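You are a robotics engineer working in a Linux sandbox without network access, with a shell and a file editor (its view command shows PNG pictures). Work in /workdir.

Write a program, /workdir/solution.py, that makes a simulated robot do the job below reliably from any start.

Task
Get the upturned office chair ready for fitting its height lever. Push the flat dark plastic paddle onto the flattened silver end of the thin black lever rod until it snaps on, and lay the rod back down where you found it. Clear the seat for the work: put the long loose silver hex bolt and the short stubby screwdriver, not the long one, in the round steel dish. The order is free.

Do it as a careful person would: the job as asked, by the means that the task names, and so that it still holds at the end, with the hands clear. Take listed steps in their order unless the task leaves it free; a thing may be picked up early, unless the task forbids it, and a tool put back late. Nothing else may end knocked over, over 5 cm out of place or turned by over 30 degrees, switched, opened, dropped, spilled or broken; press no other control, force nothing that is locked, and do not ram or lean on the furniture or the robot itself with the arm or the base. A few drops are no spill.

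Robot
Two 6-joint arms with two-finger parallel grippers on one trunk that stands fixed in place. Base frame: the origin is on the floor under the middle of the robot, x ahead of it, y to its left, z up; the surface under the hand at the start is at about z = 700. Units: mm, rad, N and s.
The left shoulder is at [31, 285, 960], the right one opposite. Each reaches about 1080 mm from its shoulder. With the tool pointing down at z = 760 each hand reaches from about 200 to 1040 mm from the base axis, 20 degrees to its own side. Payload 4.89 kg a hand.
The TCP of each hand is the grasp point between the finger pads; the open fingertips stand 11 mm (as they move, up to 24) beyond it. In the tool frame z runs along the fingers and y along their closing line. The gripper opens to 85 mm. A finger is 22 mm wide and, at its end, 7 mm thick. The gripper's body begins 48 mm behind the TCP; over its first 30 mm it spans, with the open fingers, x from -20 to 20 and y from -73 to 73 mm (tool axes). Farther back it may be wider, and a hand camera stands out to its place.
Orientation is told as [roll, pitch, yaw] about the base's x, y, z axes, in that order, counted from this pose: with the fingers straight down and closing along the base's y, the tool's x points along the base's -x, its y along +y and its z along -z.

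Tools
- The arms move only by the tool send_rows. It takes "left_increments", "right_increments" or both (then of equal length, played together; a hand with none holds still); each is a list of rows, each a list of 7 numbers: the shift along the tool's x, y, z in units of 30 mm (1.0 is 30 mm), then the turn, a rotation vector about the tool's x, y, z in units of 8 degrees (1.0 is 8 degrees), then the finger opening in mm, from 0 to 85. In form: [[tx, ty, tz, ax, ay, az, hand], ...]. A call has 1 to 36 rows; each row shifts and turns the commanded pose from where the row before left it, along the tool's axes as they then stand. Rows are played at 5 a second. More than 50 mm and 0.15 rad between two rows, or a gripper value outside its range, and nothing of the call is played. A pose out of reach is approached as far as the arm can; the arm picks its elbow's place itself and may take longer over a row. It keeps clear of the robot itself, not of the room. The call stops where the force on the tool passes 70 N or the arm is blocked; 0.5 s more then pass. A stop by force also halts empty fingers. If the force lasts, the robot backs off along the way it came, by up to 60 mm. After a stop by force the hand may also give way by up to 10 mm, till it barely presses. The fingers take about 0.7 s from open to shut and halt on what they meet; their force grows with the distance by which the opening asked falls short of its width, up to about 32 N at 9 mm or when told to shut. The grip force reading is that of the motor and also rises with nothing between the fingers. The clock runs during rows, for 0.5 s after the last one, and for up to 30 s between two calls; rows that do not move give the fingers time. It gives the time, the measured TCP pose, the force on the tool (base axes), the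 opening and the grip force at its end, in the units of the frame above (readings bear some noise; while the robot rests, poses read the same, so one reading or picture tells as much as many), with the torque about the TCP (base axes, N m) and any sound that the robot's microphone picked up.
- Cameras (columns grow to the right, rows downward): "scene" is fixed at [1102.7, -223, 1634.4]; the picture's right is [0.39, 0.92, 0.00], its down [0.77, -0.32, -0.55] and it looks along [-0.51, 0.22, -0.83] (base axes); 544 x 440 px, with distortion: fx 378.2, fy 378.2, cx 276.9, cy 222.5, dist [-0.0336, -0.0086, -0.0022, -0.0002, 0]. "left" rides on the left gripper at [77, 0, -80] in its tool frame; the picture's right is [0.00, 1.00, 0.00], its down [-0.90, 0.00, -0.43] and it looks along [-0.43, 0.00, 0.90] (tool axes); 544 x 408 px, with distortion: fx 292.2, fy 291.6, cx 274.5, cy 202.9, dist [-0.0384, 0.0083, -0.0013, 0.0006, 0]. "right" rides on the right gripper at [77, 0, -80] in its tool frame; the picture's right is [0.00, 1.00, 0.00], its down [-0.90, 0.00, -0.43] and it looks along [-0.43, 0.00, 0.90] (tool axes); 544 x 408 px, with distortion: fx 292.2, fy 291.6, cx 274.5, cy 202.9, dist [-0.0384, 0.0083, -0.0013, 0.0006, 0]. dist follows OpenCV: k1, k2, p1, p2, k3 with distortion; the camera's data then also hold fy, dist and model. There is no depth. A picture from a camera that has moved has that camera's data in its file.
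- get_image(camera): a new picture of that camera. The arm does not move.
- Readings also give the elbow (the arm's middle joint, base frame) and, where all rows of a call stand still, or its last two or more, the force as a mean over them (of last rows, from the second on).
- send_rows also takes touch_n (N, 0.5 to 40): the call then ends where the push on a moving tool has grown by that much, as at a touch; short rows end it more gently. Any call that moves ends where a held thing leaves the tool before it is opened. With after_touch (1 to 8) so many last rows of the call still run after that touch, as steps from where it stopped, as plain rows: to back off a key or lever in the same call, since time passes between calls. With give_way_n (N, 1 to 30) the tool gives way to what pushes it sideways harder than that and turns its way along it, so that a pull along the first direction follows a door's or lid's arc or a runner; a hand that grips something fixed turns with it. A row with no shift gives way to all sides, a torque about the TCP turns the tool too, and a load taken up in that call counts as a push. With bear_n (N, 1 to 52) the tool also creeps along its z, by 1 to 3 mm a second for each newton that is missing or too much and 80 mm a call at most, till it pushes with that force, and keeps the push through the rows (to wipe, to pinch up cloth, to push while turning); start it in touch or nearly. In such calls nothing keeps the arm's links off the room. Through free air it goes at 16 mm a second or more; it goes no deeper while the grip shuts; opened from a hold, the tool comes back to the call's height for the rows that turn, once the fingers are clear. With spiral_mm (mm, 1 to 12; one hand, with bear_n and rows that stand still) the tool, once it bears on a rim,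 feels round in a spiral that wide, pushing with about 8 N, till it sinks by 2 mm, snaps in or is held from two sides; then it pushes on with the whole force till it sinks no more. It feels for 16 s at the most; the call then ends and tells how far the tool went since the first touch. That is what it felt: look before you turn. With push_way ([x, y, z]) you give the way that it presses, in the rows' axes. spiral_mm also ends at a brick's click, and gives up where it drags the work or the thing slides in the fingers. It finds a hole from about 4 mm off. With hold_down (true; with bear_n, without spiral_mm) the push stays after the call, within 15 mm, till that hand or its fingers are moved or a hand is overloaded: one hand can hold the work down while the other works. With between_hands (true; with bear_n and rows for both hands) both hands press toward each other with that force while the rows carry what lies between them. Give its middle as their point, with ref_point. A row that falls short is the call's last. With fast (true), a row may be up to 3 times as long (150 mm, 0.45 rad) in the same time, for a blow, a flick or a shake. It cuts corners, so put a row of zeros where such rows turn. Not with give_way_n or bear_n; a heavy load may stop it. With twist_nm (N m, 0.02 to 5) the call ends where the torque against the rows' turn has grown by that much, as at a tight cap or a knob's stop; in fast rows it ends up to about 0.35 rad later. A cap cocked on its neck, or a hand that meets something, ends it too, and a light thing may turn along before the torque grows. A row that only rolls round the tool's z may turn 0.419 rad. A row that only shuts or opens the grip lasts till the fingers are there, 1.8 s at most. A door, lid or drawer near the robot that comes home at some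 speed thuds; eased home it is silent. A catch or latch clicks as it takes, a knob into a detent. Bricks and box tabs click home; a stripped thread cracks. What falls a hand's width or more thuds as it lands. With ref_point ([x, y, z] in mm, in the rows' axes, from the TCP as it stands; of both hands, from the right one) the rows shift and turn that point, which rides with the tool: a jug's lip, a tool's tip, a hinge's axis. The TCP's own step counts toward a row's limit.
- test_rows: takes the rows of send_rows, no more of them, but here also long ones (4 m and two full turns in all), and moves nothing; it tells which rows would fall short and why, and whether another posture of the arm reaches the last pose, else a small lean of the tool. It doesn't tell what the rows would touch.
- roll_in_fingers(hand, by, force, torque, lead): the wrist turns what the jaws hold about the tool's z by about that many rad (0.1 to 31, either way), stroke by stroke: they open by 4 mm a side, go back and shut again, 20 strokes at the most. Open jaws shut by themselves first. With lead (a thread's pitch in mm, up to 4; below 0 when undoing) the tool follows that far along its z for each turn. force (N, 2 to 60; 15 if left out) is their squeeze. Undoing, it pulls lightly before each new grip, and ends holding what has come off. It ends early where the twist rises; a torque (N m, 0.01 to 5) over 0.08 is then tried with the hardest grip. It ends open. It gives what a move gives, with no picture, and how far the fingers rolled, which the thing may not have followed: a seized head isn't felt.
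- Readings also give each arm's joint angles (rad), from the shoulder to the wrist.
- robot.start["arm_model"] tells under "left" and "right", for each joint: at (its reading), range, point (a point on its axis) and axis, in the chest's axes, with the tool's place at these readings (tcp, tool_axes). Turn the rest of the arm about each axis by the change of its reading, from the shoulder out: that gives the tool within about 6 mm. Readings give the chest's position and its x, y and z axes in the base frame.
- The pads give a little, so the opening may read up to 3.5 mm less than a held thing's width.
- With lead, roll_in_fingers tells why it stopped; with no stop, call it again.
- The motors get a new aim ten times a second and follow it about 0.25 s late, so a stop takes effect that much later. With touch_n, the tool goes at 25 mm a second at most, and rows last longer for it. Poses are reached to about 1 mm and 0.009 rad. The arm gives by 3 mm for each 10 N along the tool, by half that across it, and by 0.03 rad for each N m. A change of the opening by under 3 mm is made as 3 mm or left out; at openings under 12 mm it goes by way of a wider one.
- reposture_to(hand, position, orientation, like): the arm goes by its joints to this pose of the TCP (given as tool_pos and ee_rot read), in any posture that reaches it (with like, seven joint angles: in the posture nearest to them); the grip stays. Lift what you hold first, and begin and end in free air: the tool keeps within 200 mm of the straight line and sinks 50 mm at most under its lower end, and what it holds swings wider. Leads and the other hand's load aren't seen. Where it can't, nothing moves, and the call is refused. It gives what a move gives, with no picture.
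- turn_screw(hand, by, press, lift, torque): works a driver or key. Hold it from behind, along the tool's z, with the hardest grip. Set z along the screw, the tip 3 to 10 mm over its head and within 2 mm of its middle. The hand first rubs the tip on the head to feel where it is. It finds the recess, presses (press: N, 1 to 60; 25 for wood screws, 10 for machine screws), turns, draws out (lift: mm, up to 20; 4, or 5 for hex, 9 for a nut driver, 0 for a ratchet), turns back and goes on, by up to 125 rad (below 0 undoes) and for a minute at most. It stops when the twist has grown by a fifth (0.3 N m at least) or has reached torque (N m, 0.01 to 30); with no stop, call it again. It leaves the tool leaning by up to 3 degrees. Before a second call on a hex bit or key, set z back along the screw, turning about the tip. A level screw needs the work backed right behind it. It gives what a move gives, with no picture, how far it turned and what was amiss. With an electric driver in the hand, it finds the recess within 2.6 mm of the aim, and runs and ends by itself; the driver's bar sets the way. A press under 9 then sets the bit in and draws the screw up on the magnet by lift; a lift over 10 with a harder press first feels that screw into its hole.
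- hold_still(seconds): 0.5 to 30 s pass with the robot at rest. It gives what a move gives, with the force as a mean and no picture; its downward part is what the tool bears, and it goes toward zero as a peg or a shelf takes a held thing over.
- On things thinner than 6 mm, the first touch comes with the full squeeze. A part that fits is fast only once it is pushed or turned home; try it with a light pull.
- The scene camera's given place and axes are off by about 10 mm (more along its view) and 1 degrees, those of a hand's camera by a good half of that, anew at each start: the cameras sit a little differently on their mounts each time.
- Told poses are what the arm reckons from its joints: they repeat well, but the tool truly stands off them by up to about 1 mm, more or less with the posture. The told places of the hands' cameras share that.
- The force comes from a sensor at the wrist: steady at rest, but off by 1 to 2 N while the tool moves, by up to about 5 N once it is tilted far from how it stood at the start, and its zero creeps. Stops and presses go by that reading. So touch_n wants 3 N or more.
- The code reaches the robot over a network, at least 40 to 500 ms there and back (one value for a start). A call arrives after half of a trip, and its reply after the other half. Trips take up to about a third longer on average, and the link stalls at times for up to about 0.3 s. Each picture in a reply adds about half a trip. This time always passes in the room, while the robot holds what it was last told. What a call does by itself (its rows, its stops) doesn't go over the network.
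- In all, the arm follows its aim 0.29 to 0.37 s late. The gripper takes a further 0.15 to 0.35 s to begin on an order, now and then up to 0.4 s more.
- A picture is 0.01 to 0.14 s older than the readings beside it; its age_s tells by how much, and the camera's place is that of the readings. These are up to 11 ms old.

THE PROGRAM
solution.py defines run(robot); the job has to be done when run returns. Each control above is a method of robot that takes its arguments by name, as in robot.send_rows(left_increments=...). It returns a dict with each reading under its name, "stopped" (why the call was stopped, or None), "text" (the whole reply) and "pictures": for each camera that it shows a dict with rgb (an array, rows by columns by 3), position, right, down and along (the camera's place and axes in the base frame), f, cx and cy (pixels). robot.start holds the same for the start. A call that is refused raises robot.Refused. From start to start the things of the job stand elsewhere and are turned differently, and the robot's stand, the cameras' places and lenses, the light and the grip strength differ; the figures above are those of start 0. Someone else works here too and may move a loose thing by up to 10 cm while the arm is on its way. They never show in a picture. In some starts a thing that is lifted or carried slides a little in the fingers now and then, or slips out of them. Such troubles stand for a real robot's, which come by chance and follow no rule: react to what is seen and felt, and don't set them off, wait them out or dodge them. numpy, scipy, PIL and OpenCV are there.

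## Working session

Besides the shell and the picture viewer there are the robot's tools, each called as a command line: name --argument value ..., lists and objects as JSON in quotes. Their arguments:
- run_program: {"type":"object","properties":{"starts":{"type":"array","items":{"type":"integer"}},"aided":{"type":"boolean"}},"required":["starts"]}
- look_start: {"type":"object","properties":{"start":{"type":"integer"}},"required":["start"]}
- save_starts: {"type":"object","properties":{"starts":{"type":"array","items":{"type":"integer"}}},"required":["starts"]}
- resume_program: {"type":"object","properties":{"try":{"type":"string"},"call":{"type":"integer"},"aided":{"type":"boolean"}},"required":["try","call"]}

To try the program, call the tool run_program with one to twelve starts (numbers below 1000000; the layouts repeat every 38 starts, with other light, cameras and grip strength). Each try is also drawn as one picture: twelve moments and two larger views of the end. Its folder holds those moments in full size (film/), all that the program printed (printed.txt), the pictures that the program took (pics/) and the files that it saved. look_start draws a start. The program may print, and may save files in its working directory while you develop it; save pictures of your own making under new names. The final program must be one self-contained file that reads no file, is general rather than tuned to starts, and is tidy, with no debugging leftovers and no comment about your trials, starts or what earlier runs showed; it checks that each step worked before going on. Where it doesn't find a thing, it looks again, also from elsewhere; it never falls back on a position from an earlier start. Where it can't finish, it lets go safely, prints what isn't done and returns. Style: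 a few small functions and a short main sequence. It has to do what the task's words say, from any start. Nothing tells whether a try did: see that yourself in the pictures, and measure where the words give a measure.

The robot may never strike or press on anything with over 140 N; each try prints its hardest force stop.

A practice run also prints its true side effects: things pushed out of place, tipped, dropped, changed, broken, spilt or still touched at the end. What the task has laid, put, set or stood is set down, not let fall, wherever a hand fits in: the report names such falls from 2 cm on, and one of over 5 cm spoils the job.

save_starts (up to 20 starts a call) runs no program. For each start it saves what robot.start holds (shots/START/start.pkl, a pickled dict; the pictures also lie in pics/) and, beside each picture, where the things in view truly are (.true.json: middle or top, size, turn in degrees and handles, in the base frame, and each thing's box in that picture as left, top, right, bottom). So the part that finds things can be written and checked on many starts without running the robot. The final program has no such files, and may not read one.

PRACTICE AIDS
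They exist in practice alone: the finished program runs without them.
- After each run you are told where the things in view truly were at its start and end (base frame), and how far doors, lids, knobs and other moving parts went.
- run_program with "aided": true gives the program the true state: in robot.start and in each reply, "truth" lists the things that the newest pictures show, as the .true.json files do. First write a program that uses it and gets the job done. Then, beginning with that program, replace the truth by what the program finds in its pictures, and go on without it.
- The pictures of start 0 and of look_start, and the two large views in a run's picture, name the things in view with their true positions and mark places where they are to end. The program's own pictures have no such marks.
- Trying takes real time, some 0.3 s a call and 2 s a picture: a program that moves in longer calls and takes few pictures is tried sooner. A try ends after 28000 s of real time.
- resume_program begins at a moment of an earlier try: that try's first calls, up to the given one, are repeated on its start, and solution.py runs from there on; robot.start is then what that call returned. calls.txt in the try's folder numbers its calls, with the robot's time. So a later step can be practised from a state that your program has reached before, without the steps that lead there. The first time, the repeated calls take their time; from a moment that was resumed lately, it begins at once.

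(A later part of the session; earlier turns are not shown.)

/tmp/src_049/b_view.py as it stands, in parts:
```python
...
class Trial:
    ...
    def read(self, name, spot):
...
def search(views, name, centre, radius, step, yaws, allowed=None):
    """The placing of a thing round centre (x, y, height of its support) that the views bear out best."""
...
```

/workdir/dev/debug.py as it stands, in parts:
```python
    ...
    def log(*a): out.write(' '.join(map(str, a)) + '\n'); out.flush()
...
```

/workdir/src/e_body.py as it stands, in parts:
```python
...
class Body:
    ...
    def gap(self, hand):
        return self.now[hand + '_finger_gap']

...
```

```bash
cd /workdir && python3 - <<'EOF'
import glob,re
for f in sorted(glob.glob('runs/0[45]*_start*/log.txt')):
    r=f.split('/')[1]
    if r<'042': continue
    L=open(f).read().split('\n'); last=None; pick={}; gap={}
    for i,l in enumerate(L):
        m=re.match(r'#\d+ PICK (\w+) (\w+) tilt(\d+)',l)
        if m: pick[m[1]]=m[2][0]+m[3]; cur=m[1]
        m=re.search(r' 4r .*gap ([\d.]+) ([\d.]+)',l)
        if m and pick: gap[cur]=m[2]
        if l.startswith('   ins'): last=l[7:]
        if 'spiral_mm' in l:
            nxt=next((x[7:] for x in L[i:] if x.startswith('   ins')),None)
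            w=re.search(r'first touch: (\[.*?\])',l)
            if last: print(r,pick.get('rod'),pick.get('paddle'),gap.get('rod'),re.sub(' +',' ',last),'->',re.sub(' +',' ',nxt or ''),w and w[1],l[-45:])
EOF
```

```text
049_start105 l0 r30 30.7 [-0.9 -0.2 0.8] -> [14.5 3.2 5.1] [19.3, 4.0, 4.0] nk and bears again, or is held from two sides
049_start105 l0 r30 30.7 [14.5 3.2 5.1] -> [39.1 0.9 6.3] [28.8, -2.8, 1.0] nk and bears again, or is held from two sides
049_start139 l0 r0 25.9 [16.1 1.1 -0.2] -> [40.9 -0.3 0.9] [21.6, 19.1, 0.5] nk and bears again, or is held from two sides
049_start146 l0 r10 27.8 [16. 0.5 0.4] -> [41.3 -0.8 4.2] [28.4, 8.8, 2.2] nk and bears again, or is held from two sides
049_start149 l0 r0 41.7 [0.5 0.8 0.3] -> [42.2 -0.3 1.6] [5.1, 1.3, -0.9]  went since the first touch: [5.1, 1.3, -0.9]
049_start150 l0 r10 36.7 [15.5 0.3 -0.4] -> [40.4 -0.2 3.5] [2.1, -0.3, 4.5]  went since the first touch: [2.1, -0.3, 4.5]
049_start173 l0 r10 30.8 [14.3 0.7 0.1] -> [39. -1.1 2.9] [27.5, 8.2, 1.5] nk and bears again, or is held from two sides
050_start182 l0 r30 28.0 [ 0.1 1. -0. ] -> [77.4 -3. -3.9] [75.7, -4.1, -4.8] ent since the first touch: [75.7, -4.1, -4.8]
050_start187 l0 r0 25.3 [15.5 0. -0.6] -> [42.5 -0.6 1.7] [22.5, 19.8, 0.4] nk and bears again, or is held from two sides
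050_start189 l0 r0 31.1 [16.4 -0.1 -0.6] -> [42.2 0.1 1.2] [-0.7, 3.2, -2.9] went since the first touch: [-0.7, 3.2, -2.9]
050_start191 l0 r0 34.6 [15.2 -0.2 0.8] -> [39.9 1.1 0.9] [20.0, 21.3, 0.0] nk and bears again, or is held from two sides
050_start192 l0 r0 30.2 [ 0.1 0.2 -0.2] -> [40.8 -0.3 1.7] [30.9, 30.3, 0.8] nk and bears again, or is held from two sides
051_start194 l0 r10 33.7 [ 0.9 0.3 -0.5] -> [78.5 -0.4 -4.7] [71.4, 24.4, -4.6] ent since the first touch: [71.4, 24.4, -4.6]
051_start194 l0 r10 33.9 [14.9 0. -0.3] -> [40. 1.4 2.4] [25.9, 11.4, 1.2] nk and bears again, or is held from two sides
051_start195 l0 r10 42.6 [ 0.5 -0.4 -0.5] -> [41.2 0.4 4.1] [41.1, 15.3, 2.5] nk and bears again, or is held from two sides
051_start199 r0 l10 28.8 [15.3 -0.1 0. ] -> [40.6 -0.9 0.5] [19.3, -20.7, -1.7] nk and bears again, or is held from two sides
051_start201 l0 r20 35.3 [16.8 -0.1 -0.6] -> [42.1 -1. 0.9] [29.1, -0.4, 1.4] nk and bears again, or is held from two sides
052_start200 l0 r20 44.3 [ 2.4 0. -1. ] -> [75.8 -0.2 -4.5] None 84.6 763.8] F [-2.2 -0.3 -4.8] gap 45.9 43.3 
```

```bash
cd /workdir && ls && wc -l src/* && cat dev/build.sh && cat src/h_task.py
```

```text
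dev
pics
runs
shots
solution.py
src
start0
v
  149 src/a_base.py
  220 src/b_view.py
  122 src/c_looks.py
  137 src/d_room.py
  219 src/e_body.py
  113 src/f_find.py
  185 src/g_grasp.py
  419 src/h_task.py
 1564 total
#!/bin/bash
cd /workdir; if [ "$1" = dbg ]; then cat src/*.py $2 dev/debug.py > solution.py; else cat src/*.py > solution.py; fi; python3 -m py_compile solution.py; rm -rf __pycache__; wc -l solution.py


# ---------------------------------------------------------------- clearing the seat

OVER_DISH = 42.     # how far above the dish's floor a thing clears the rim


def berth(body, grasp):
    """The best tool pose for setting a gripped thing down in the dish, or None."""
    dish, arm = body.room.things['dish'], body.arms[grasp.hand]
    yaws, easing, along, across = grid(range(-180, 180, 15), (0, .3, .6, 1), (-10, 0, 10), (0, -16, 16, -32, 32))
    slope = np.cross(grasp.axes[:, 2], -UP)
    frames = turn('z', yaws) @ Rotation.from_rotvec(np.outer(easing, slope)).as_matrix() @ grasp.axes
    balls = carried(np.r_[grasp.load, finger_balls(grasp.hold.width)], np.zeros((len(yaws), 3)), frames)
    middle = frames @ (([0, 0, grasp.hold.up] - grasp.tcp) @ grasp.axes)
    tcps = dish.point + np.einsum('nij,nj->ni', turn('z', yaws), np.c_[along, across, 0 * yaws]) - middle
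    tcps[:, 2] = DISH_FLOOR - (balls[..., 2] - balls[..., 3]).min(1)
    drop = tcps[:, 2] + middle[:, 2] - DISH_FLOOR - grasp.hold.up
    room = np.minimum.reduce([body.clearance(grasp.hand, arm.postures(tcps + up * UP, frames), grasp.hold.width + 14,
                                             grasp.load, alone=True, give=GIVE, ignore=grasp.name)
                              for up in (0, 25, OVER_DISH)])
    empty = all(dish.apart(body.room.things.get(name, (0, 0))) > 70 for name in FOR_THE_DISH)
    costs = (tightness(room) + np.where(drop < 13, 3 * np.maximum(drop, 0), np.inf)
             + empty * 0.8 * (32 - np.abs(across)) + 0.3 * effort(body.posture(grasp.hand), arm.postures(tcps, frames)))
    best = np.argmin(costs)
    return (tcps[best], frames[best]) if np.isfinite(costs[best]) else None


def find_dish(body):
    """Where the dish stands now; what lies in it is noted as having moved along."""
    before, dish = body.room.things.get('dish'), find(body, 'dish')
    if before:
        body.room.things['dish'] = before
        body.room.shift('dish', dish.point - before.point)
    return dish


def grasp_for_dish(body, name):
    """The best grasp with which a thing can be set in the dish. One that no hand can take is drawn out."""
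    for grasp in grasps(body, name, body.room.things[name])[:60]:
        if berth(body, grasp):
            return grasp
    if not nudge(body, name):
        rake_in(body, name)
    raise Trouble(f'the {name} lay where no hand could take it')


def carry_to_dish(body, grasp):
    """Take a thing to the dish and set it down there."""
    name, hand, confirmed = grasp.name, grasp.hand, False
    pick_up(body, grasp)
    for _ in range(4):
        dish, pose = body.room.things['dish'], berth(body, grasp)
        if pose is None or not body.reach_pose(hand, pose[0] + OVER_DISH * UP, pose[1]):
            raise Trouble(f'no clear way to the dish with the {name}')
        seen = sight(body.room, [body.look(hand)], 'dish', dish.point, 120)
        in_place = confirmed or (seen.score > 0.4 * LOOKS['dish'].sure and seen.apart(dish) < 10)
        if in_place and set_down(body, hand, pose[0]):
            return
        confirmed = find_dish(body).apart(dish) < 8
    raise Trouble(f'the {name} does not come to rest in the dish')


def into_dish(body, name):
    """See to it that a loose thing lies in the dish. One that has fallen in is set down again."""
    before, dish = body.room.things.get('dish'), find_dish(body)
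    if find(body, name).z == DISH_FLOOR:
        if name in body.laid:
            return
        draw_dish_back(body, name, before or dish)
    carry_to_dish(body, grasp_for_dish(body, name))
    if find(body, name).z != DISH_FLOOR:
        raise Trouble(f'the {name} is not in the dish')


# ---------------------------------------------------------------- fitting the paddle

ROD_TIP = np.array([-136., 0., 2.6])        # on the rod as it lies, sloping down to its blade
ROD_SLOPE = 2.3
MOUTH = np.array([38.5, 0., 7.])            # of the paddle's socket
SOCKET = 41.                                # how deep the blade goes in
WAITING = -25.                              # the depth at which the paddle waits before the tip
PUSHES = (17.5, 20., 23., 26.)


def fitting_pose(grasp, site, depth=0.):
    """A hand's pose with the rod level and its tip at the site, or with the paddle pushed so deep onto it."""
    if grasp.name == 'rod':
        level = turn('y', ROD_SLOPE)
        tcp, axes = level @ (grasp.tcp - ROD_TIP), level @ grasp.axes
    else:
        tcp, axes = grasp.tcp - MOUTH + [depth, 0, 0], grasp.axes
    return site.world(tcp), turn('z', site.yaw) @ axes


def fitting_sites(home):
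    """Places for the rod's tip above the clutter and near the rod's own place, with their costs."""
    along, across, up, swing = grid((30, 70), (-60, 0, 60), (45, 70), (0, -20, 20, -45, 45, -70, 70))
    sites = [Place(*point, home.yaw + yaw) for point, yaw in zip(home.world(np.c_[along, across, up]), swing)]
    return sites, 0.05 * (along + across) + 0.3 * (up + np.abs(swing))


def stances(body, grasp, poses, load=NO_LOAD):
    """The balls of an arm at these tool poses, and the room that it has there with what it holds."""
    postures = body.arms[grasp.hand].postures(*map(np.array, zip(*poses)))
    links, own, _ = body.balls(grasp.hand, postures, grasp.hold.opening, load)
    room = body.clearance(grasp.hand, postures, grasp.hold.opening, grasp.load, alone=True, ignore=grasp.name)
    return np.concatenate([links, own], 1), room


def plan_fitting(body, rod, paddle):
    """A grasp for the rod, one for the paddle, and a site over the bench at which both arms have room."""
    sites, site_costs = fitting_sites(body.found.get('rod', rod))
    holders, pushers = [], []
    for grasp in grasps(body, 'rod', rod, range(-30, 31, 10), [0], [0]):
        poses = [fitting_pose(grasp, site) for site in sites]
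        grasp = grasp._replace(cost=grasp.cost + 60 * abs(grasp.axes[0, 2]))    # a slanting grip bears less push
        holders.append((grasp, *stances(body, grasp, poses), stances(body, grasp, poses, grasp.load)[0]))
    for grasp in grasps(body, 'paddle', paddle, range(-30, 31, 10), [0], [0]):
        tcp, axes = grasp.tool(paddle)
        pushing, room = stances(body, grasp, [fitting_pose(grasp, site, SOCKET) for site in sites])
        room = np.minimum(room, stances(body, grasp, [fitting_pose(grasp, site, WAITING) for site in sites])[1])
        picking = stances(body, grasp, [(tcp - back * axes[:, 2], axes) for back in (0, grasp.hover)])[0]
        pushers.append((grasp, pushing, room, np.concatenate(picking)))
    best, plan = np.inf, None
    for (first, holding, room, loaded), (second, pushing, other_room, picking) in itertools.product(holders, pushers):
        costs = first.cost + second.cost + site_costs + tightness(np.minimum(room, other_room))
        if first.hand != second.hand and costs.min() < best:
            costs += tightness(np.minimum(between(holding, pushing), between(loaded, picking)) - 15)
            if costs.min() < best:
                best, plan = costs.min(), (first, second, sites[costs.argmin()])
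    if plan is None:
        raise Trouble('there is no room to fit the paddle')
    return plan


def depth_on_blade(rod, paddle):
    """How deep the blade sits in the paddle as they lie; None if they lie apart."""
    depth, aside, _ = rod.local(paddle.world(MOUTH)) - ROD_TIP
    return depth if 5 < depth < SOCKET + 10 and abs(aside) < 8 and abs(wrap(paddle.yaw - rod.yaw)) < 12 else None


def bring(body, grasp, site):
    """Pick up the rod or the paddle and hold it ready at the site."""
    pick_up(body, grasp)
    require(body, grasp, body.reach_pose(grasp.hand, *fitting_pose(grasp, site, WAITING)), 'cannot be brought there')


def insertion(body, hand):
    """How far the mouth of the paddle in this hand stands past the rod's tip, aside of it and above it."""
    (paddle, axes), (rod, rod_axes) = held_frame(body, hand), held_frame(body, other(hand))
    return (paddle + axes @ MOUTH - rod - rod_axes @ ROD_TIP) @ axes


def advance(body, hand, ahead, aside=0., up=0., **options):
    """Shift the paddle along its own axes."""
    body.slide(hand, body.aim[hand][0] + held_frame(body, hand)[1] @ [ahead, aside, up], **options)


def feel_round(body, hand):
    """Search in a spiral for the way on, where the blade has caught on the socket's rim."""
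    advance(body, hand, -2)
    body.play(hand, *([part] * 10 for part in body.aim[hand]),
              bear_n=14., spiral_mm=4, push_way=body.held[hand].axes[0].tolist())
    body.aim = body.poses()


def engaged(body, hand, least, most):
    """Whether both parts are still held, in line, with the paddle between these depths."""
    depth, *aside = insertion(body, hand)
    return all(map(body.bears, HANDS)) and np.hypot(*aside) < 11 and least < depth < most


def push_home(body, hand, start):
    """Feel the paddle onto the blade from a depth on, and push it home; tell whether it was heard to snap."""
    advance(body, hand, *[start, 0, 0] - insertion(body, hand), step=6., touch_n=TOUCH)
    advance(body, hand, SOCKET + 12 - start, step=1.8, touch_n=TOUCH / 1.5)
    for least in (WAITING, 8, 8):
        if engaged(body, hand, least, SOCKET - 10):
            feel_round(body, hand)
    for push in PUSHES:
        if 'snap' not in body.now['text'] and engaged(body, hand, SOCKET - 10, SOCKET + 10):
            advance(body, hand, push, step=1.5, touch_n=push)
    return 'snap' in body.now['text']


def holds_fast(body, hand):
    """Ease off the push, then try the joint with a light pull."""
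    way = held_frame(body, hand)[1][:, 0]
    for _ in range(20):
        advance(body, hand, -1.2)
        if 'pop' in body.now['text']:
            return False
        if (np.array(body.now[hand + '_force']) - body.now[other(hand) + '_force']) @ way / 2 > 4:
            advance(body, hand, 2.4)
            return True
    return False


def draw_off(body, hand):
    """Draw the paddle off the blade. If the rod has left its hand it may hang in the paddle, which then stays here."""
    if body.bears(other(hand)):
        advance(body, hand, WAITING - insertion(body, hand)[0], step=3.)
    else:
        body.refuge[hand] = under_load(body, hand)


def fit_paddle(body):
    """Hold the rod in one hand and push the paddle onto it with the other; tell which hand keeps the lever."""
    rod, paddle = find(body, 'rod'), find(body, 'paddle')
    first, second, site = plan_fitting(body, rod, paddle)
    bring(body, first, site)
    if depth := depth_on_blade(rod, paddle):
        on_rod = Place(*site.world([depth, 0, 0] - MOUTH), site.yaw)
        hover(body, second, on_rod)
        grip(body, second, on_rod)
    else:
        bring(body, second, site)
    check_hold(body, first)
    body.refuge[first.hand] = under_load(body, first.hand)
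    snapped = push_home(body, second.hand, depth or -8)
    if not holds_fast(body, second.hand):
        draw_off(body, second.hand)
        raise Trouble('the paddle did not go on')
    let_go(body, second.hand)
    del body.room.things['paddle']
    if not (snapped or depth):
        raise Trouble('the paddle was not heard to snap on')
    body.held[first.hand] = first._replace(name='lever')
    return first.hand


def take_home(body, lever, home):
    """Move the lever from where it lies to the rod's own place."""
    for grasp in grasps(body, 'lever', lever, rolls=[0], skews=[0]):
        there = body.arms[grasp.hand].postures(*grasp.tool(home))
        if body.clearance(grasp.hand, there, grasp.hold.opening, alone=True, give=GIVE, ignore='lever') > 0:
            pick_up(body, grasp)
            return lay(body, grasp.hand, home)
    raise Trouble('no hand can take the lever to its place')


def lies_at(place, home):
    return place.apart(home) < 10 and abs(wrap(place.yaw - home.yaw)) < 8


def make_lever(body):
    """See to it that the paddle is on the rod, and that the rod lies where it was found."""
    if 'lever' not in body.room.things:
        lay(body, fit_paddle(body), body.found['rod'])
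    if not lies_at(lever := find(body, 'lever'), home := body.found['rod']):
        take_home(body, lever, home)
        if not lies_at(find(body, 'lever'), home):
            raise Trouble('the lever does not lie where the rod was found')


# ---------------------------------------------------------------- drawing things along

RAKE_EDGE = np.array([FITTED - 38.5, 0., 1.])       # the paddle's outer end, on the lever
HANDY = 1000.                                       # how near to a shoulder a thing is easy to take
ALOFT = 70.                                         # how far above the ground a stroke begins and ends


def pulls(body, name, place, bearings=range(-180, 180, 15)):
    """The best few bearings and lengths by which to draw a thing nearer over free ground, with their costs."""
    bearings, lengths = grid(bearings, (40, 70, 100, 130))
    ways = turn('z', bearings)[:, :, 0]
    stages = [placed(SHAPES[name], place) + np.c_[ways * far[:, None], 0 * far][:, None]
              for far in (0 * lengths, lengths / 2, lengths, lengths + 35)]
    now, midway, there = (body.room.clearance(balls, give=GIVE, ignore=name) for balls in stages[:3])
    free = (body.room.levels(stages[3][..., :3]) == place.z).all(1) & (midway > np.minimum(now, 3))
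    free &= beyond(body.room.bench, stages[2][..., :3].mean(1)) < 0
    far = np.min([np.linalg.norm(stages[2][..., :3].mean(1) - arm.base, axis=1) for arm in body.arms.values()], 0)
    costs = np.maximum(far - HANDY, 0) + 0.1 * (lengths - midway) + np.where(free, 0, np.inf) + tightness(there - 8)
    best = np.argsort(costs)[:12]
    return bearings[best], lengths[best], costs[best]


def sweep(body, hand, name, tcp, axes, stroke, sink):
    """Feel down to a pose, press on by so much or back off, and make the stroke that draws a thing along."""
    if not body.reach_pose(hand, tcp + ALOFT * UP, axes):
        raise Trouble(f'no clear way to the {name}')
    body.slide(hand, tcp - 12 * UP, step=1.5, touch_n=TOUCH / 2)
    body.slide(hand, body.aim[hand][0] - sink * UP)
    body.slide(hand, body.aim[hand][0] + stroke, step=4., touch_n=TOUCH + max(sink, 0))
    body.room.shift(name, stroke - 15 * unit(stroke))
    body.slide(hand, body.aim[hand][0] + ALOFT * UP - 10 * unit(stroke), step=8.)


def drag(body, name, points, stroke, sink):
    """Set the shut fingertips on one of these points, the first if they can, and make a stroke; False if on none."""
    spot, aside, yaws, leans, rolls = grid(range(len(points)), (-7, 0, 7), range(-180, 180, 15), (-6, 0, 6),
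                                           range(-45, 46, 15))
    axes = turn('z', yaws) @ turn('x', rolls) @ tool_axes(0, leans)
    tips = points[spot.astype(int)] + aside[:, None] * axes[:, :, 0]
    tcps = tips - finger_reach(0) * axes[:, :, 2]
    room = [np.minimum.reduce([body.clearance(hand, body.arms[hand].postures(tcps + shift, axes), 0., NO_LOAD,
                                              alone=True, give=GIVE, ignore=name)
                               for shift in (ALOFT * UP, 0, stroke)]) for hand in HANDS]
    costs = (tightness(np.array(room) + 2) + 3 * np.linalg.norm(tips - points[0], axis=1)
             + 2 * np.abs(leans) + 0.5 * np.abs(rolls))
    side, i = np.unravel_index(costs.argmin(), costs.shape)
    if np.isinf(costs[side, i]):
        return False
    body.set_fingers(HANDS[side], 0)
    sweep(body, HANDS[side], name, tcps[i], axes[i], stroke, sink)
    return True


def nudge(body, name):
    """Press the shut fingertips on a thing and draw it lengthwise into the open; False if no hand can do that."""
    place = body.room.things[name]
    bearings, lengths, costs = pulls(body, name, place, place.yaw + np.array([-12, 12, 168, 192]))
    balls = placed(SHAPES[name], place)[np.argsort(np.abs(SHAPES[name][:, 0] - HOLDS[name][0].along))]
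    stroke = lengths[0] * turn('z', bearings[0])[:, 0]
    return np.isfinite(costs[0]) and drag(body, name, balls[:, :3] + balls[:, 3:] * UP, stroke, 5)


def draw_dish_back(body, name, home):
    """If a thing has shoved the dish off its place by falling in, hook the shut fingers in and draw it back."""
    for _ in range(2):
        dish = body.room.things['dish']
        if dish.apart(home) > 35:
            way = unit(home.point - dish.point)
            points = np.r_[dish[:2], DISH_FLOOR] + 40 * turn('z', (0, -15, 15)) @ way
            drag(body, 'dish', points, home.point - dish.point + 15 * way, -8)
            find_dish(body)
            find(body, name)


def plan_raking(body, name, place):
    """A grasp for the lever, the tool's pose with the paddle slanting down behind a thing, and the stroke."""
    choice, behind, dips = grid(range(12), (25, 35, 50, 65), (50, 60, 70, 80))
    bearings, lengths, pull_costs = (part[choice.astype(int)] for part in pulls(body, name, place))
    ways, slants = turn('z', bearings)[:, :, 0], turn('z', bearings) @ turn('y', -dips) @ turn('x', 180)
    edges = place.world([HOLDS[name][0].along, 0, 5]) - behind[:, None] * ways
    strokes = (lengths[:, None] + 15) * ways
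    best, plan = np.inf, None
    for grasp in grasps(body, 'lever', body.room.things['lever'], range(-60, 61, 15), [0], [0]):
        tcps, axes = edges + slants @ (grasp.tcp - RAKE_EDGE), slants @ grasp.axes
        room = np.minimum.reduce([body.clearance(grasp.hand, body.arms[grasp.hand].postures(tcps + shift, axes),
                                                 grasp.hold.width, grasp.load, alone=True, give=GIVE, ignore=ignore)
                                  for shift, ignore in ((ALOFT * UP, 'lever'), (0, 'lever'), (strokes, name))])
        costs = grasp.cost + pull_costs + tightness(room) + 0.2 * behind + 2 * (80 - dips)
        if costs[i := costs.argmin()] < best:
            best, plan = costs[i], (grasp, tcps[i], axes[i], strokes[i])
    if plan is None:
        raise Stuck(f'the {name} lies out of reach')
    return plan


def rake_in(body, name):
    """Draw a thing nearer with the finished lever, and lay the lever back."""
    make_lever(body)
    grasp, *course = plan_raking(body, name, find(body, name))
    pick_up(body, grasp)
    sweep(body, grasp.hand, name, *course, -3.5)
    lay(body, grasp.hand, body.found['rod'])


# ---------------------------------------------------------------- the job

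TRIES = 10


def empty_hand(body, hand):
    """Lay a hand's load down at its refuge, or beside that, or else on whatever is under it; open the fingers."""
    for aside in (0, -60, 60):
        if body.bears(hand):
            refuge = body.refuge[hand]
            with contextlib.suppress(Trouble):
                lay(body, hand, Place(*refuge.world([0, aside, 0]), refuge.yaw))
    if body.bears(hand):
        body.slide(hand, np.r_[body.pose(hand)[0][:2], BENCH], step=3., touch_n=TOUCH)
    if body.opening[hand] < 85:
        let_go(body, hand)


def recover(body):
    """After a mishap: let things come to rest, and empty the hands, the one that bears the rod last."""
    body.call('hold_still', seconds=1.)
    for hand in sorted(HANDS, key=lambda hand: body.bears(hand) and 1 + (body.held[hand].name == 'rod')):
        empty_hand(body, hand)


def attempt(body, step, *arguments):
    """Try a step once; tell what went wrong, if anything."""
    try:
        step(body, *arguments)
    except Trouble as trouble:
        print(f'Trouble: {trouble}.')
        with contextlib.suppress(Trouble):
            recover(body)
        return trouble
    return None


def persist(body, step, *arguments):
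    """Try a step until it works; tell whether it did."""
    dead_ends = 0
    for _ in range(TRIES):
        trouble = attempt(body, step, *arguments)
        dead_ends += isinstance(trouble, Stuck)
        if trouble is None or dead_ends > 1:
            break
    return trouble is None


def run(robot):
    body = Body(robot)
    jobs = {'the bolt in the dish': (into_dish, 'bolt'), 'the stubby screwdriver in the dish': (into_dish, 'stubby'),
            'the paddle on the rod, and the rod in its place': (make_lever,)}
    undone = list(jobs)
    if persist(body, survey):
        for _ in range(2):
            undone = [job for job in jobs if not persist(body, *jobs[job])]
    for hand in HANDS:
        attempt(body, Body.park, hand)
    print('Not done: ' + '; '.join(undone) if undone else 'Done.')
```

```bash
cd /workdir && cat src/a_base.py src/e_body.py
```

```text
"""Fit the paddle to the height lever and clear the bolt and the stubby screwdriver into the dish.

Lengths are in mm and forces in N. Angles are in degrees, except for the arms' joints.
"""
import contextlib
import functools
import itertools
from collections import Counter, namedtuple

import cv2
import numpy as np
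from scipy import ndimage
from scipy.optimize import least_squares
from scipy.spatial import ConvexHull
from scipy.spatial.transform import Rotation

HANDS = ('left', 'right')
FOR_THE_DISH = ('bolt', 'stubby')
UP = np.array([0., 0., 1.])
DOWN = np.diag([-1., 1., -1.])      # the tool's axes with the fingers straight down
BENCH = 700.                        # height of the bench top
SEAT = BENCH + 70                   # height of the seat's upturned underside
DISH_FLOOR = BENCH + 14


class Trouble(Exception):
    """A step did not work."""


class Stuck(Trouble):
    """A thing is nowhere to be seen, or cannot be got at."""


# ---------------------------------------------------------------- geometry

def turn(axis, degrees):
    """Rotation matrices about one base axis."""
    return Rotation.from_rotvec(np.multiply.outer(degrees, np.eye(3)['xyz'.index(axis)]), degrees=True).as_matrix()


def unit(v):
    return v / np.linalg.norm(v, axis=-1, keepdims=True)


def dot(a, b):
    return np.sum(a * b, axis=-1)


def wrap(degrees):
    return (degrees + 180) % 360 - 180


def grid(*choices):
    """Every combination of the choices, as one array for each."""
    return np.array(list(itertools.product(*choices)), float).T


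class Place(namedtuple('Place', 'x y z yaw score', defaults=[0.])):
    """Where a thing lies: its middle on the surface that bears it, and its heading."""

    @property
    def point(self):
        return np.array([self.x, self.y, self.z])

    def world(self, points):
        return np.asarray(points, float) @ turn('z', self.yaw).T + self.point

    def local(self, points):
        return (points - self.point) @ turn('z', self.yaw)

    def apart(self, spot):
        return float(np.hypot(self.x - spot[0], self.y - spot[1]))


# ---------------------------------------------------------------- the arms as chains of balls

def finger_reach(gap):
    """How far the fingertips stand beyond the TCP."""
    return np.sqrt(57.5 ** 2 - (gap / 2 - 5.5) ** 2) - 33


def finger_balls(gap):
    """Balls (x, y, z, radius) in the tool frame that fill the fingers and their linkage."""
    tip, y = finger_reach(gap), gap / 2
    balls = [(x, y + 3.5, tip - back, 3.5) for x in (-7.5, 0, 7.5) for back in (3.5, 11)]
    balls += [(x, y + 6, tip - back, 7) for x in (-5, 5) for back in (21, 32)]
    balls += [(x, y + 18, tip - 49, 15) for x in (-6, 6)]
    balls += [(0, y / 2 + 42, -54, 19), (0, y / 2 + 12, -52, 21), (0, 56, -76, 20)]
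    return np.array(balls + [(x, -y, z, r) for x, y, z, r in balls])


PALM_BALLS = np.array([(0, 0, -95, 44), (0, 0, -135, 46), (55, 0, -108, 22), (82, 0, -92, 30)], float)


class Arm:
    """Inverse kinematics of one arm, elbow up.

    A posture is seven numbers: the TCP, the way the fingers point, and the last joint's angle.
    Straight lines between postures never run that joint past its stops.
    """
    UPPER, FORE, OFFSET, WRIST, HAND = 425., 392., 134., 100., 242.

    def __init__(self, name, start):
        model = start['arm_model'][name]
        self.side = 1 if name == 'right' else -1
        self.base = np.array(start['chest position']) + model['point'][0]
        self.roll_limit = model['range'][6][1] - 0.06

    def solve(self, tcp, along):
        """The links' balls, the tool's x with the last joint at zero, and the elbow's bend (0 if out of reach)."""
        hub = tcp - self.HAND * along
        rel = hub - self.base
        span = np.maximum(np.hypot(rel[:, 0], rel[:, 1]), self.OFFSET + 1)
        bearing = np.arctan2(rel[:, 1], rel[:, 0]) - self.side * np.arcsin(self.OFFSET / span)
        out = np.stack([np.cos(bearing), np.sin(bearing), 0 * bearing], -1)
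        inward = self.side * np.cross(UP, out)
        ahead = self.side * unit(np.cross(along, inward))
        wrist = hub - self.WRIST * ahead - self.OFFSET * inward
        far, high = dot(wrist - self.base, out), wrist[:, 2] - self.base[2]
        bend = np.arccos(np.clip((far ** 2 + high ** 2 - self.UPPER ** 2 - self.FORE ** 2)
                                 / (2 * self.UPPER * self.FORE), -1, 1))
        rise = np.arctan2(high, far) + np.arctan2(self.FORE * np.sin(bend), self.UPPER + self.FORE * np.cos(bend))
        elbow = self.base + self.UPPER * (np.cos(rise)[:, None] * out + np.sin(rise)[:, None] * UP)
        links = [(self.base + 138 * inward, elbow + 138 * inward, 6, 66), (elbow + 70 * inward, elbow, 2, 68),
                 (elbow + 7 * inward, wrist + 7 * inward, 9, 52), (wrist - 13 * inward, wrist + 110 * inward, 4, 51),
                 (hub - 112 * ahead, hub, 4, 51), (hub - 22 * along, hub + 70 * along, 3, 51)]
        balls = [np.c_[a + t * (b - a), np.full(len(a), r)] for a, b, n, r in links for t in np.linspace(0, 1, n)]
        usable = (bend < 2.75) & (np.abs(dot(along, inward)) < 0.9) & (dot(ahead, out) > -0.2)
        return np.stack(balls, 1), -ahead, bend * usable

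    def postures(self, tcp, axes):
        """The postures for tool poses."""
        tcp, axes = np.reshape(tcp, (-1, 3)), np.reshape(axes, (-1, 3, 3))
        along = axes[:, :, 2]
        zero = self.solve(tcp, along)[1]
        return np.c_[tcp, along, np.arctan2(dot(np.cross(zero, axes[:, :, 0]), along), dot(zero, axes[:, :, 0]))]

    def unfold(self, postures):
        """The tool's axes, the links' balls and the elbow's bend (0 where the arm cannot stand so)."""
        along, roll = unit(postures[:, 3:6]), postures[:, 6:]
        links, zero, bend = self.solve(postures[:, :3], along)
        x = np.cos(roll) * zero + np.sin(roll) * np.cross(along, zero)
        return np.stack([x, np.cross(along, x), along], -1), links, bend * (np.abs(roll[:, 0]) < self.roll_limit)


def carried(balls, tcp, axes):
    """Balls given in the tool frame, in the base frame for each tool pose."""
    centres = tcp[:, None] + balls[:, :3] @ np.swapaxes(axes, 1, 2)
    return np.concatenate([centres, np.broadcast_to(balls[:, 3:], centres.shape[:2] + (1,))], -1)


# ---------------------------------------------------------------- moving the hands

CAMERA = np.array([77., 0., -80.])      # in the tool frame
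NO_LOAD = np.zeros((0, 4))
STRETCHED = 0.3                         # the least bend of an elbow
EMPTY = 1.5                             # fingers closer than this hold nothing
CLUTTER = BENCH + 35                    # small things on the bench stay below this height


def other(hand):
    return HANDS[hand == 'left']


def tool_axes(yaw, lean=0.):
    """Fingers down, then leaning away from the camera's side; at no yaw the camera is toward the robot."""
    return turn('z', yaw) @ turn('y', -np.asarray(lean, float)) @ DOWN


def effort(a, b):
    """How many rows of a move lie between postures."""
    change = np.abs(b - a)
    return np.maximum(np.linalg.norm(change[..., :3], axis=-1) / 32,
                      (np.linalg.norm(change[..., 3:6], axis=-1) * 1.2 + change[..., 6]) / 0.12)


def spread_along(corners, density=1.):
    """Postures at even steps along straight lines, without the first."""
    return np.concatenate([np.linspace(a, b, int(effort(a, b) * density) + 2)[1:]
                           for a, b in zip(corners, corners[1:])])


class Body:
    """The robot, with what it holds and what it knows of the room."""

    def __init__(self, robot):
        self.robot, self.now, self.room = robot, robot.start, Room()
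        self.arms = {hand: Arm(hand, robot.start) for hand in HANDS}
        self.aim = self.poses()                         # where each hand has been told to be
        self.opening = {hand: 85. for hand in HANDS}
        self.held = {hand: None for hand in HANDS}      # the grasp on what each hand holds
        self.refuge = {}                                # where each hand lays its load down after a mishap
        self.found = {}                                 # where things were first picked up
        self.misses = Counter()                         # grasps that failed, by thing
        self.laid = set()                               # the things that were set down, not dropped
        self.mount = {hand: np.zeros(6) for hand in HANDS}
        self.random = np.random.default_rng(0)

    def pose(self, hand):
        axes = Rotation.from_euler('xyz', self.now[hand + '_ee_rot']).as_matrix() @ DOWN
        return np.array(self.now[hand + '_tool_pos'], float), axes

    def poses(self):
        return {hand: self.pose(hand) for hand in HANDS}

    def posture(self, hand):
        return self.arms[hand].postures(*self.pose(hand))[0]

    def gap(self, hand):
        return self.now[hand + '_finger_gap']

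    def bears(self, hand):
        return bool(self.held[hand]) and self.gap(hand) > EMPTY

    def balls(self, hand, postures, gap=None, load=None):
        """The links' balls, the balls of the palm, the fingers and their load, and the elbow's bend."""
        axes, links, bend = self.arms[hand].unfold(postures)
        fingers = finger_balls(self.gap(hand) if gap is None else gap)
        if load is None:
            load = self.held[hand].load if self.held[hand] else NO_LOAD
        own = np.concatenate([PALM_BALLS, fingers, load])
        return links, carried(own, postures[:, :3], axes), bend

    def clearance(self, hand, postures, gap=None, load=None, alone=False, floor=BENCH, **fingers):
        """How much room the arm has in each posture; below zero where it would touch or cannot reach."""
        links, own, bend = self.balls(hand, postures, gap, load)
        palm, rest = np.split(own, [len(PALM_BALLS)], 1)
        gaps = [self.room.clearance(links[:, 6:], floor) - 4, self.room.clearance(palm, floor) - 4,
                self.room.clearance(rest, floor, **fingers), between(own, links[:, :15]) - 10,
                np.where(bend > STRETCHED, 1000., -1000.)]
        if not alone:
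            neighbour = np.concatenate(self.balls(other(hand), self.posture(other(hand))[None])[:2], 1)[0]
            gaps.append(between(np.concatenate([links, own], 1), neighbour) - 15)
        return np.minimum.reduce(gaps)

    def call(self, tool, **arguments):
        try:
            self.now = getattr(self.robot, tool)(**arguments)
        except self.robot.Refused as refusal:
            self.aim = self.poses()
            raise Trouble(f'the robot refused a call: {refusal}') from refusal
        for hand in HANDS:
            if np.linalg.norm(self.aim[hand][0] - self.pose(hand)[0]) > 2.5:
                self.aim[hand] = self.pose(hand)
        return self.now

    def rows(self, hand, tcps, axes, step=45.):
        """Rows that lead the tool through these poses, each with the pose at which it ends."""
        rows, (before, stance) = [], self.aim[hand]
        for tcp, frame in zip(tcps, axes):
            spin = Rotation.from_matrix(stance.T @ frame).as_rotvec()
            count = int(max(np.linalg.norm(tcp - before) / step, np.linalg.norm(spin) / 0.14)) + 1
            shift, small_turn = (tcp - before) / count, Rotation.from_rotvec(spin / count).as_matrix()
            for _ in range(count):
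                row = np.r_[shift @ stance / 30, np.degrees(spin / count) / 8, self.opening[hand]]
                before, stance = before + shift, stance @ small_turn
                rows.append((row.tolist(), (before, stance)))
        return rows

    def play(self, hand, tcps, axes, step=45., **options):
        """Send the tool through these poses; tell why it stopped, if it did."""
        rows = self.rows(hand, tcps, axes, step)
        for first in range(0, len(rows), 36):
            batch, poses = zip(*rows[first:first + 36])
            self.aim[hand] = poses[-1]
            reply = self.call('send_rows', **{hand + '_increments': list(batch)}, **options)
            if reply['stopped'] or 'out of reach' in reply['text']:
                self.aim = self.poses()
                return reply['stopped'] or 'out of reach'
        return None

    def slide(self, hand, tcp, axes=None, step=15., **options):
        """Move the tool in a straight line; tell why it stopped, if it did."""
        return self.play(hand, [tcp], [self.aim[hand][1] if axes is None else axes], step, **options)

    def set_fingers(self, hand, opening):
        self.opening[hand] = float(opening)
        self.play(hand, *([part] * 3 for part in self.aim[hand]))

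    def route(self, hand, goal):
        """The corners of a clear way to a posture, or None."""
        start = self.posture(hand)
        own = self.balls(hand, np.array([start, goal]))[1]
        needed = min(12, *self.clearance(hand, np.array([start, goal])) - 2)
        floor = min(CLUTTER, np.min(own[..., 2] - own[..., 3]) - needed - 8)

        def is_clear(corners):
            return all(self.clearance(hand, spread_along(corners, density), floor=floor).min() >= max(needed, -30)
                       for density in (0.25, 1.5))

        if is_clear([start, goal]):
            return [start, goal]
        for boldness in (1, 1.5, 2):
            shares = np.sort(self.random.uniform(-0.3, 1.3, (600, 2, 1)), 1).clip(0, 1)
            aside = self.random.uniform([-260, -200, -60, -.5, -.5, 0, -.6], [60, 200, 200, .5, .5, 0, .6], (600, 2, 7))
            aside[:300, 1] = aside[:300, 0]
            vias = start + shares * (goal - start) + self.random.uniform(0.1, boldness, (600, 1, 1)) * aside
            vias = vias[self.clearance(hand, vias.reshape(-1, 7), floor=floor).reshape(-1, 2).min(1) > needed]
            lengths = effort(start, vias[:, 0]) + effort(vias[:, 0], vias[:, 1]) + effort(vias[:, 1], goal)
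            for pair in vias[np.argsort(lengths)[:120]]:
                if is_clear([start, *pair, goal]):
                    return [start, *pair, goal]
        return None

    def go(self, hand, goal, corners=None):
        """Take the hand to a posture by a clear way."""
        corners = corners or self.route(hand, goal)
        if corners is None:
            raise Trouble(f'no clear way for the {hand} hand')
        path = spread_along(corners, 1.6 if self.held[hand] else 1)
        for part in (path, path[-1:]):
            if stopped := self.play(hand, part[:, :3], self.arms[hand].unfold(part)[0]):
                raise Trouble(f'the {hand} hand was {stopped}')
            if np.linalg.norm(self.pose(hand)[0] - goal[:3]) < 6:
                return
        raise Trouble(f'the {hand} hand did not arrive')

    def park(self, hand):
        """Draw the hand back to its own side, high above the bench."""
        arm = self.arms[hand]
        goal = arm.postures(arm.base + [320, -40 * arm.side, 220], DOWN)[0]
        if effort(self.posture(hand), goal) > 1:
            self.go(hand, goal)

    def look(self, camera):
        """A new picture, with the robot's own parts and the chair's uprights masked out."""
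        picture = self.robot.get_image(camera=camera)['pictures'][camera]
        blockers = [self.room.screens()]
        for hand in HANDS:
            links, own, _ = self.balls(hand, self.posture(hand)[None])
            blockers += [links[0], own[0] + [0, 0, 0, 2]]
        return View(picture, self.mount.get(camera, np.zeros(6)), np.concatenate(blockers))

    def viewpoints(self, hand, target, distance, slant=0., bearing=None):
        """Postures that show the target from about this distance, slant and bearing, with their costs."""
        yaws, slants, ranges = grid(range(-180, 180, 15), range(-60, 61, 10), (distance, 0.8 * distance))
        axes = tool_axes(yaws, slants - 18)
        gaze = tool_axes(yaws, slants)[:, :, 2]
        postures = self.arms[hand].postures(target - ranges[:, None] * gaze - axes @ CAMERA, axes)
        costs = np.abs(np.abs(slants) - slant) + 0.2 * (distance - ranges) + 0.4 * effort(self.posture(hand), postures)
        if bearing is not None:
            costs += 0.5 * np.abs(wrap(yaws - bearing))
        clear = self.clearance(hand, postures, floor=CLUTTER, alone=True) > 15
        if self.room.chair:
            rays = target - np.linspace(30, distance, 12)[:, None, None] * gaze
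            costs += 3 * np.maximum(25 - off_chair(self.room.chair, rays, 0).min(0), 0)
        return postures[clear], costs[clear]

    def look_at(self, target, distance, hands=HANDS, **wishes):
        """Take a picture of a spot with the hand that gets the best view of it; None if neither can."""
        options = [(cost, hand, posture) for hand in hands
                   for posture, cost in zip(*self.viewpoints(hand, np.asarray(target, float), distance, **wishes))]
        for _, hand, posture in sorted(options, key=lambda option: option[0])[:6]:
            if self.reach(hand, posture):
                return self.look(hand)
        return None

    def reach(self, hand, goal):
        """Go to a posture, having parked the other hand unless it holds something; False if no way leads there."""
        if not self.held[other(hand)]:
            self.park(other(hand))
        corners = self.route(hand, goal) if self.clearance(hand, goal[None])[0] > 0 else None
        if corners:
            self.go(hand, goal, corners)
        return bool(corners)

    def reach_pose(self, hand, tcp, axes):
        return self.reach(hand, self.arms[hand].postures(tcp, axes)[0])
```

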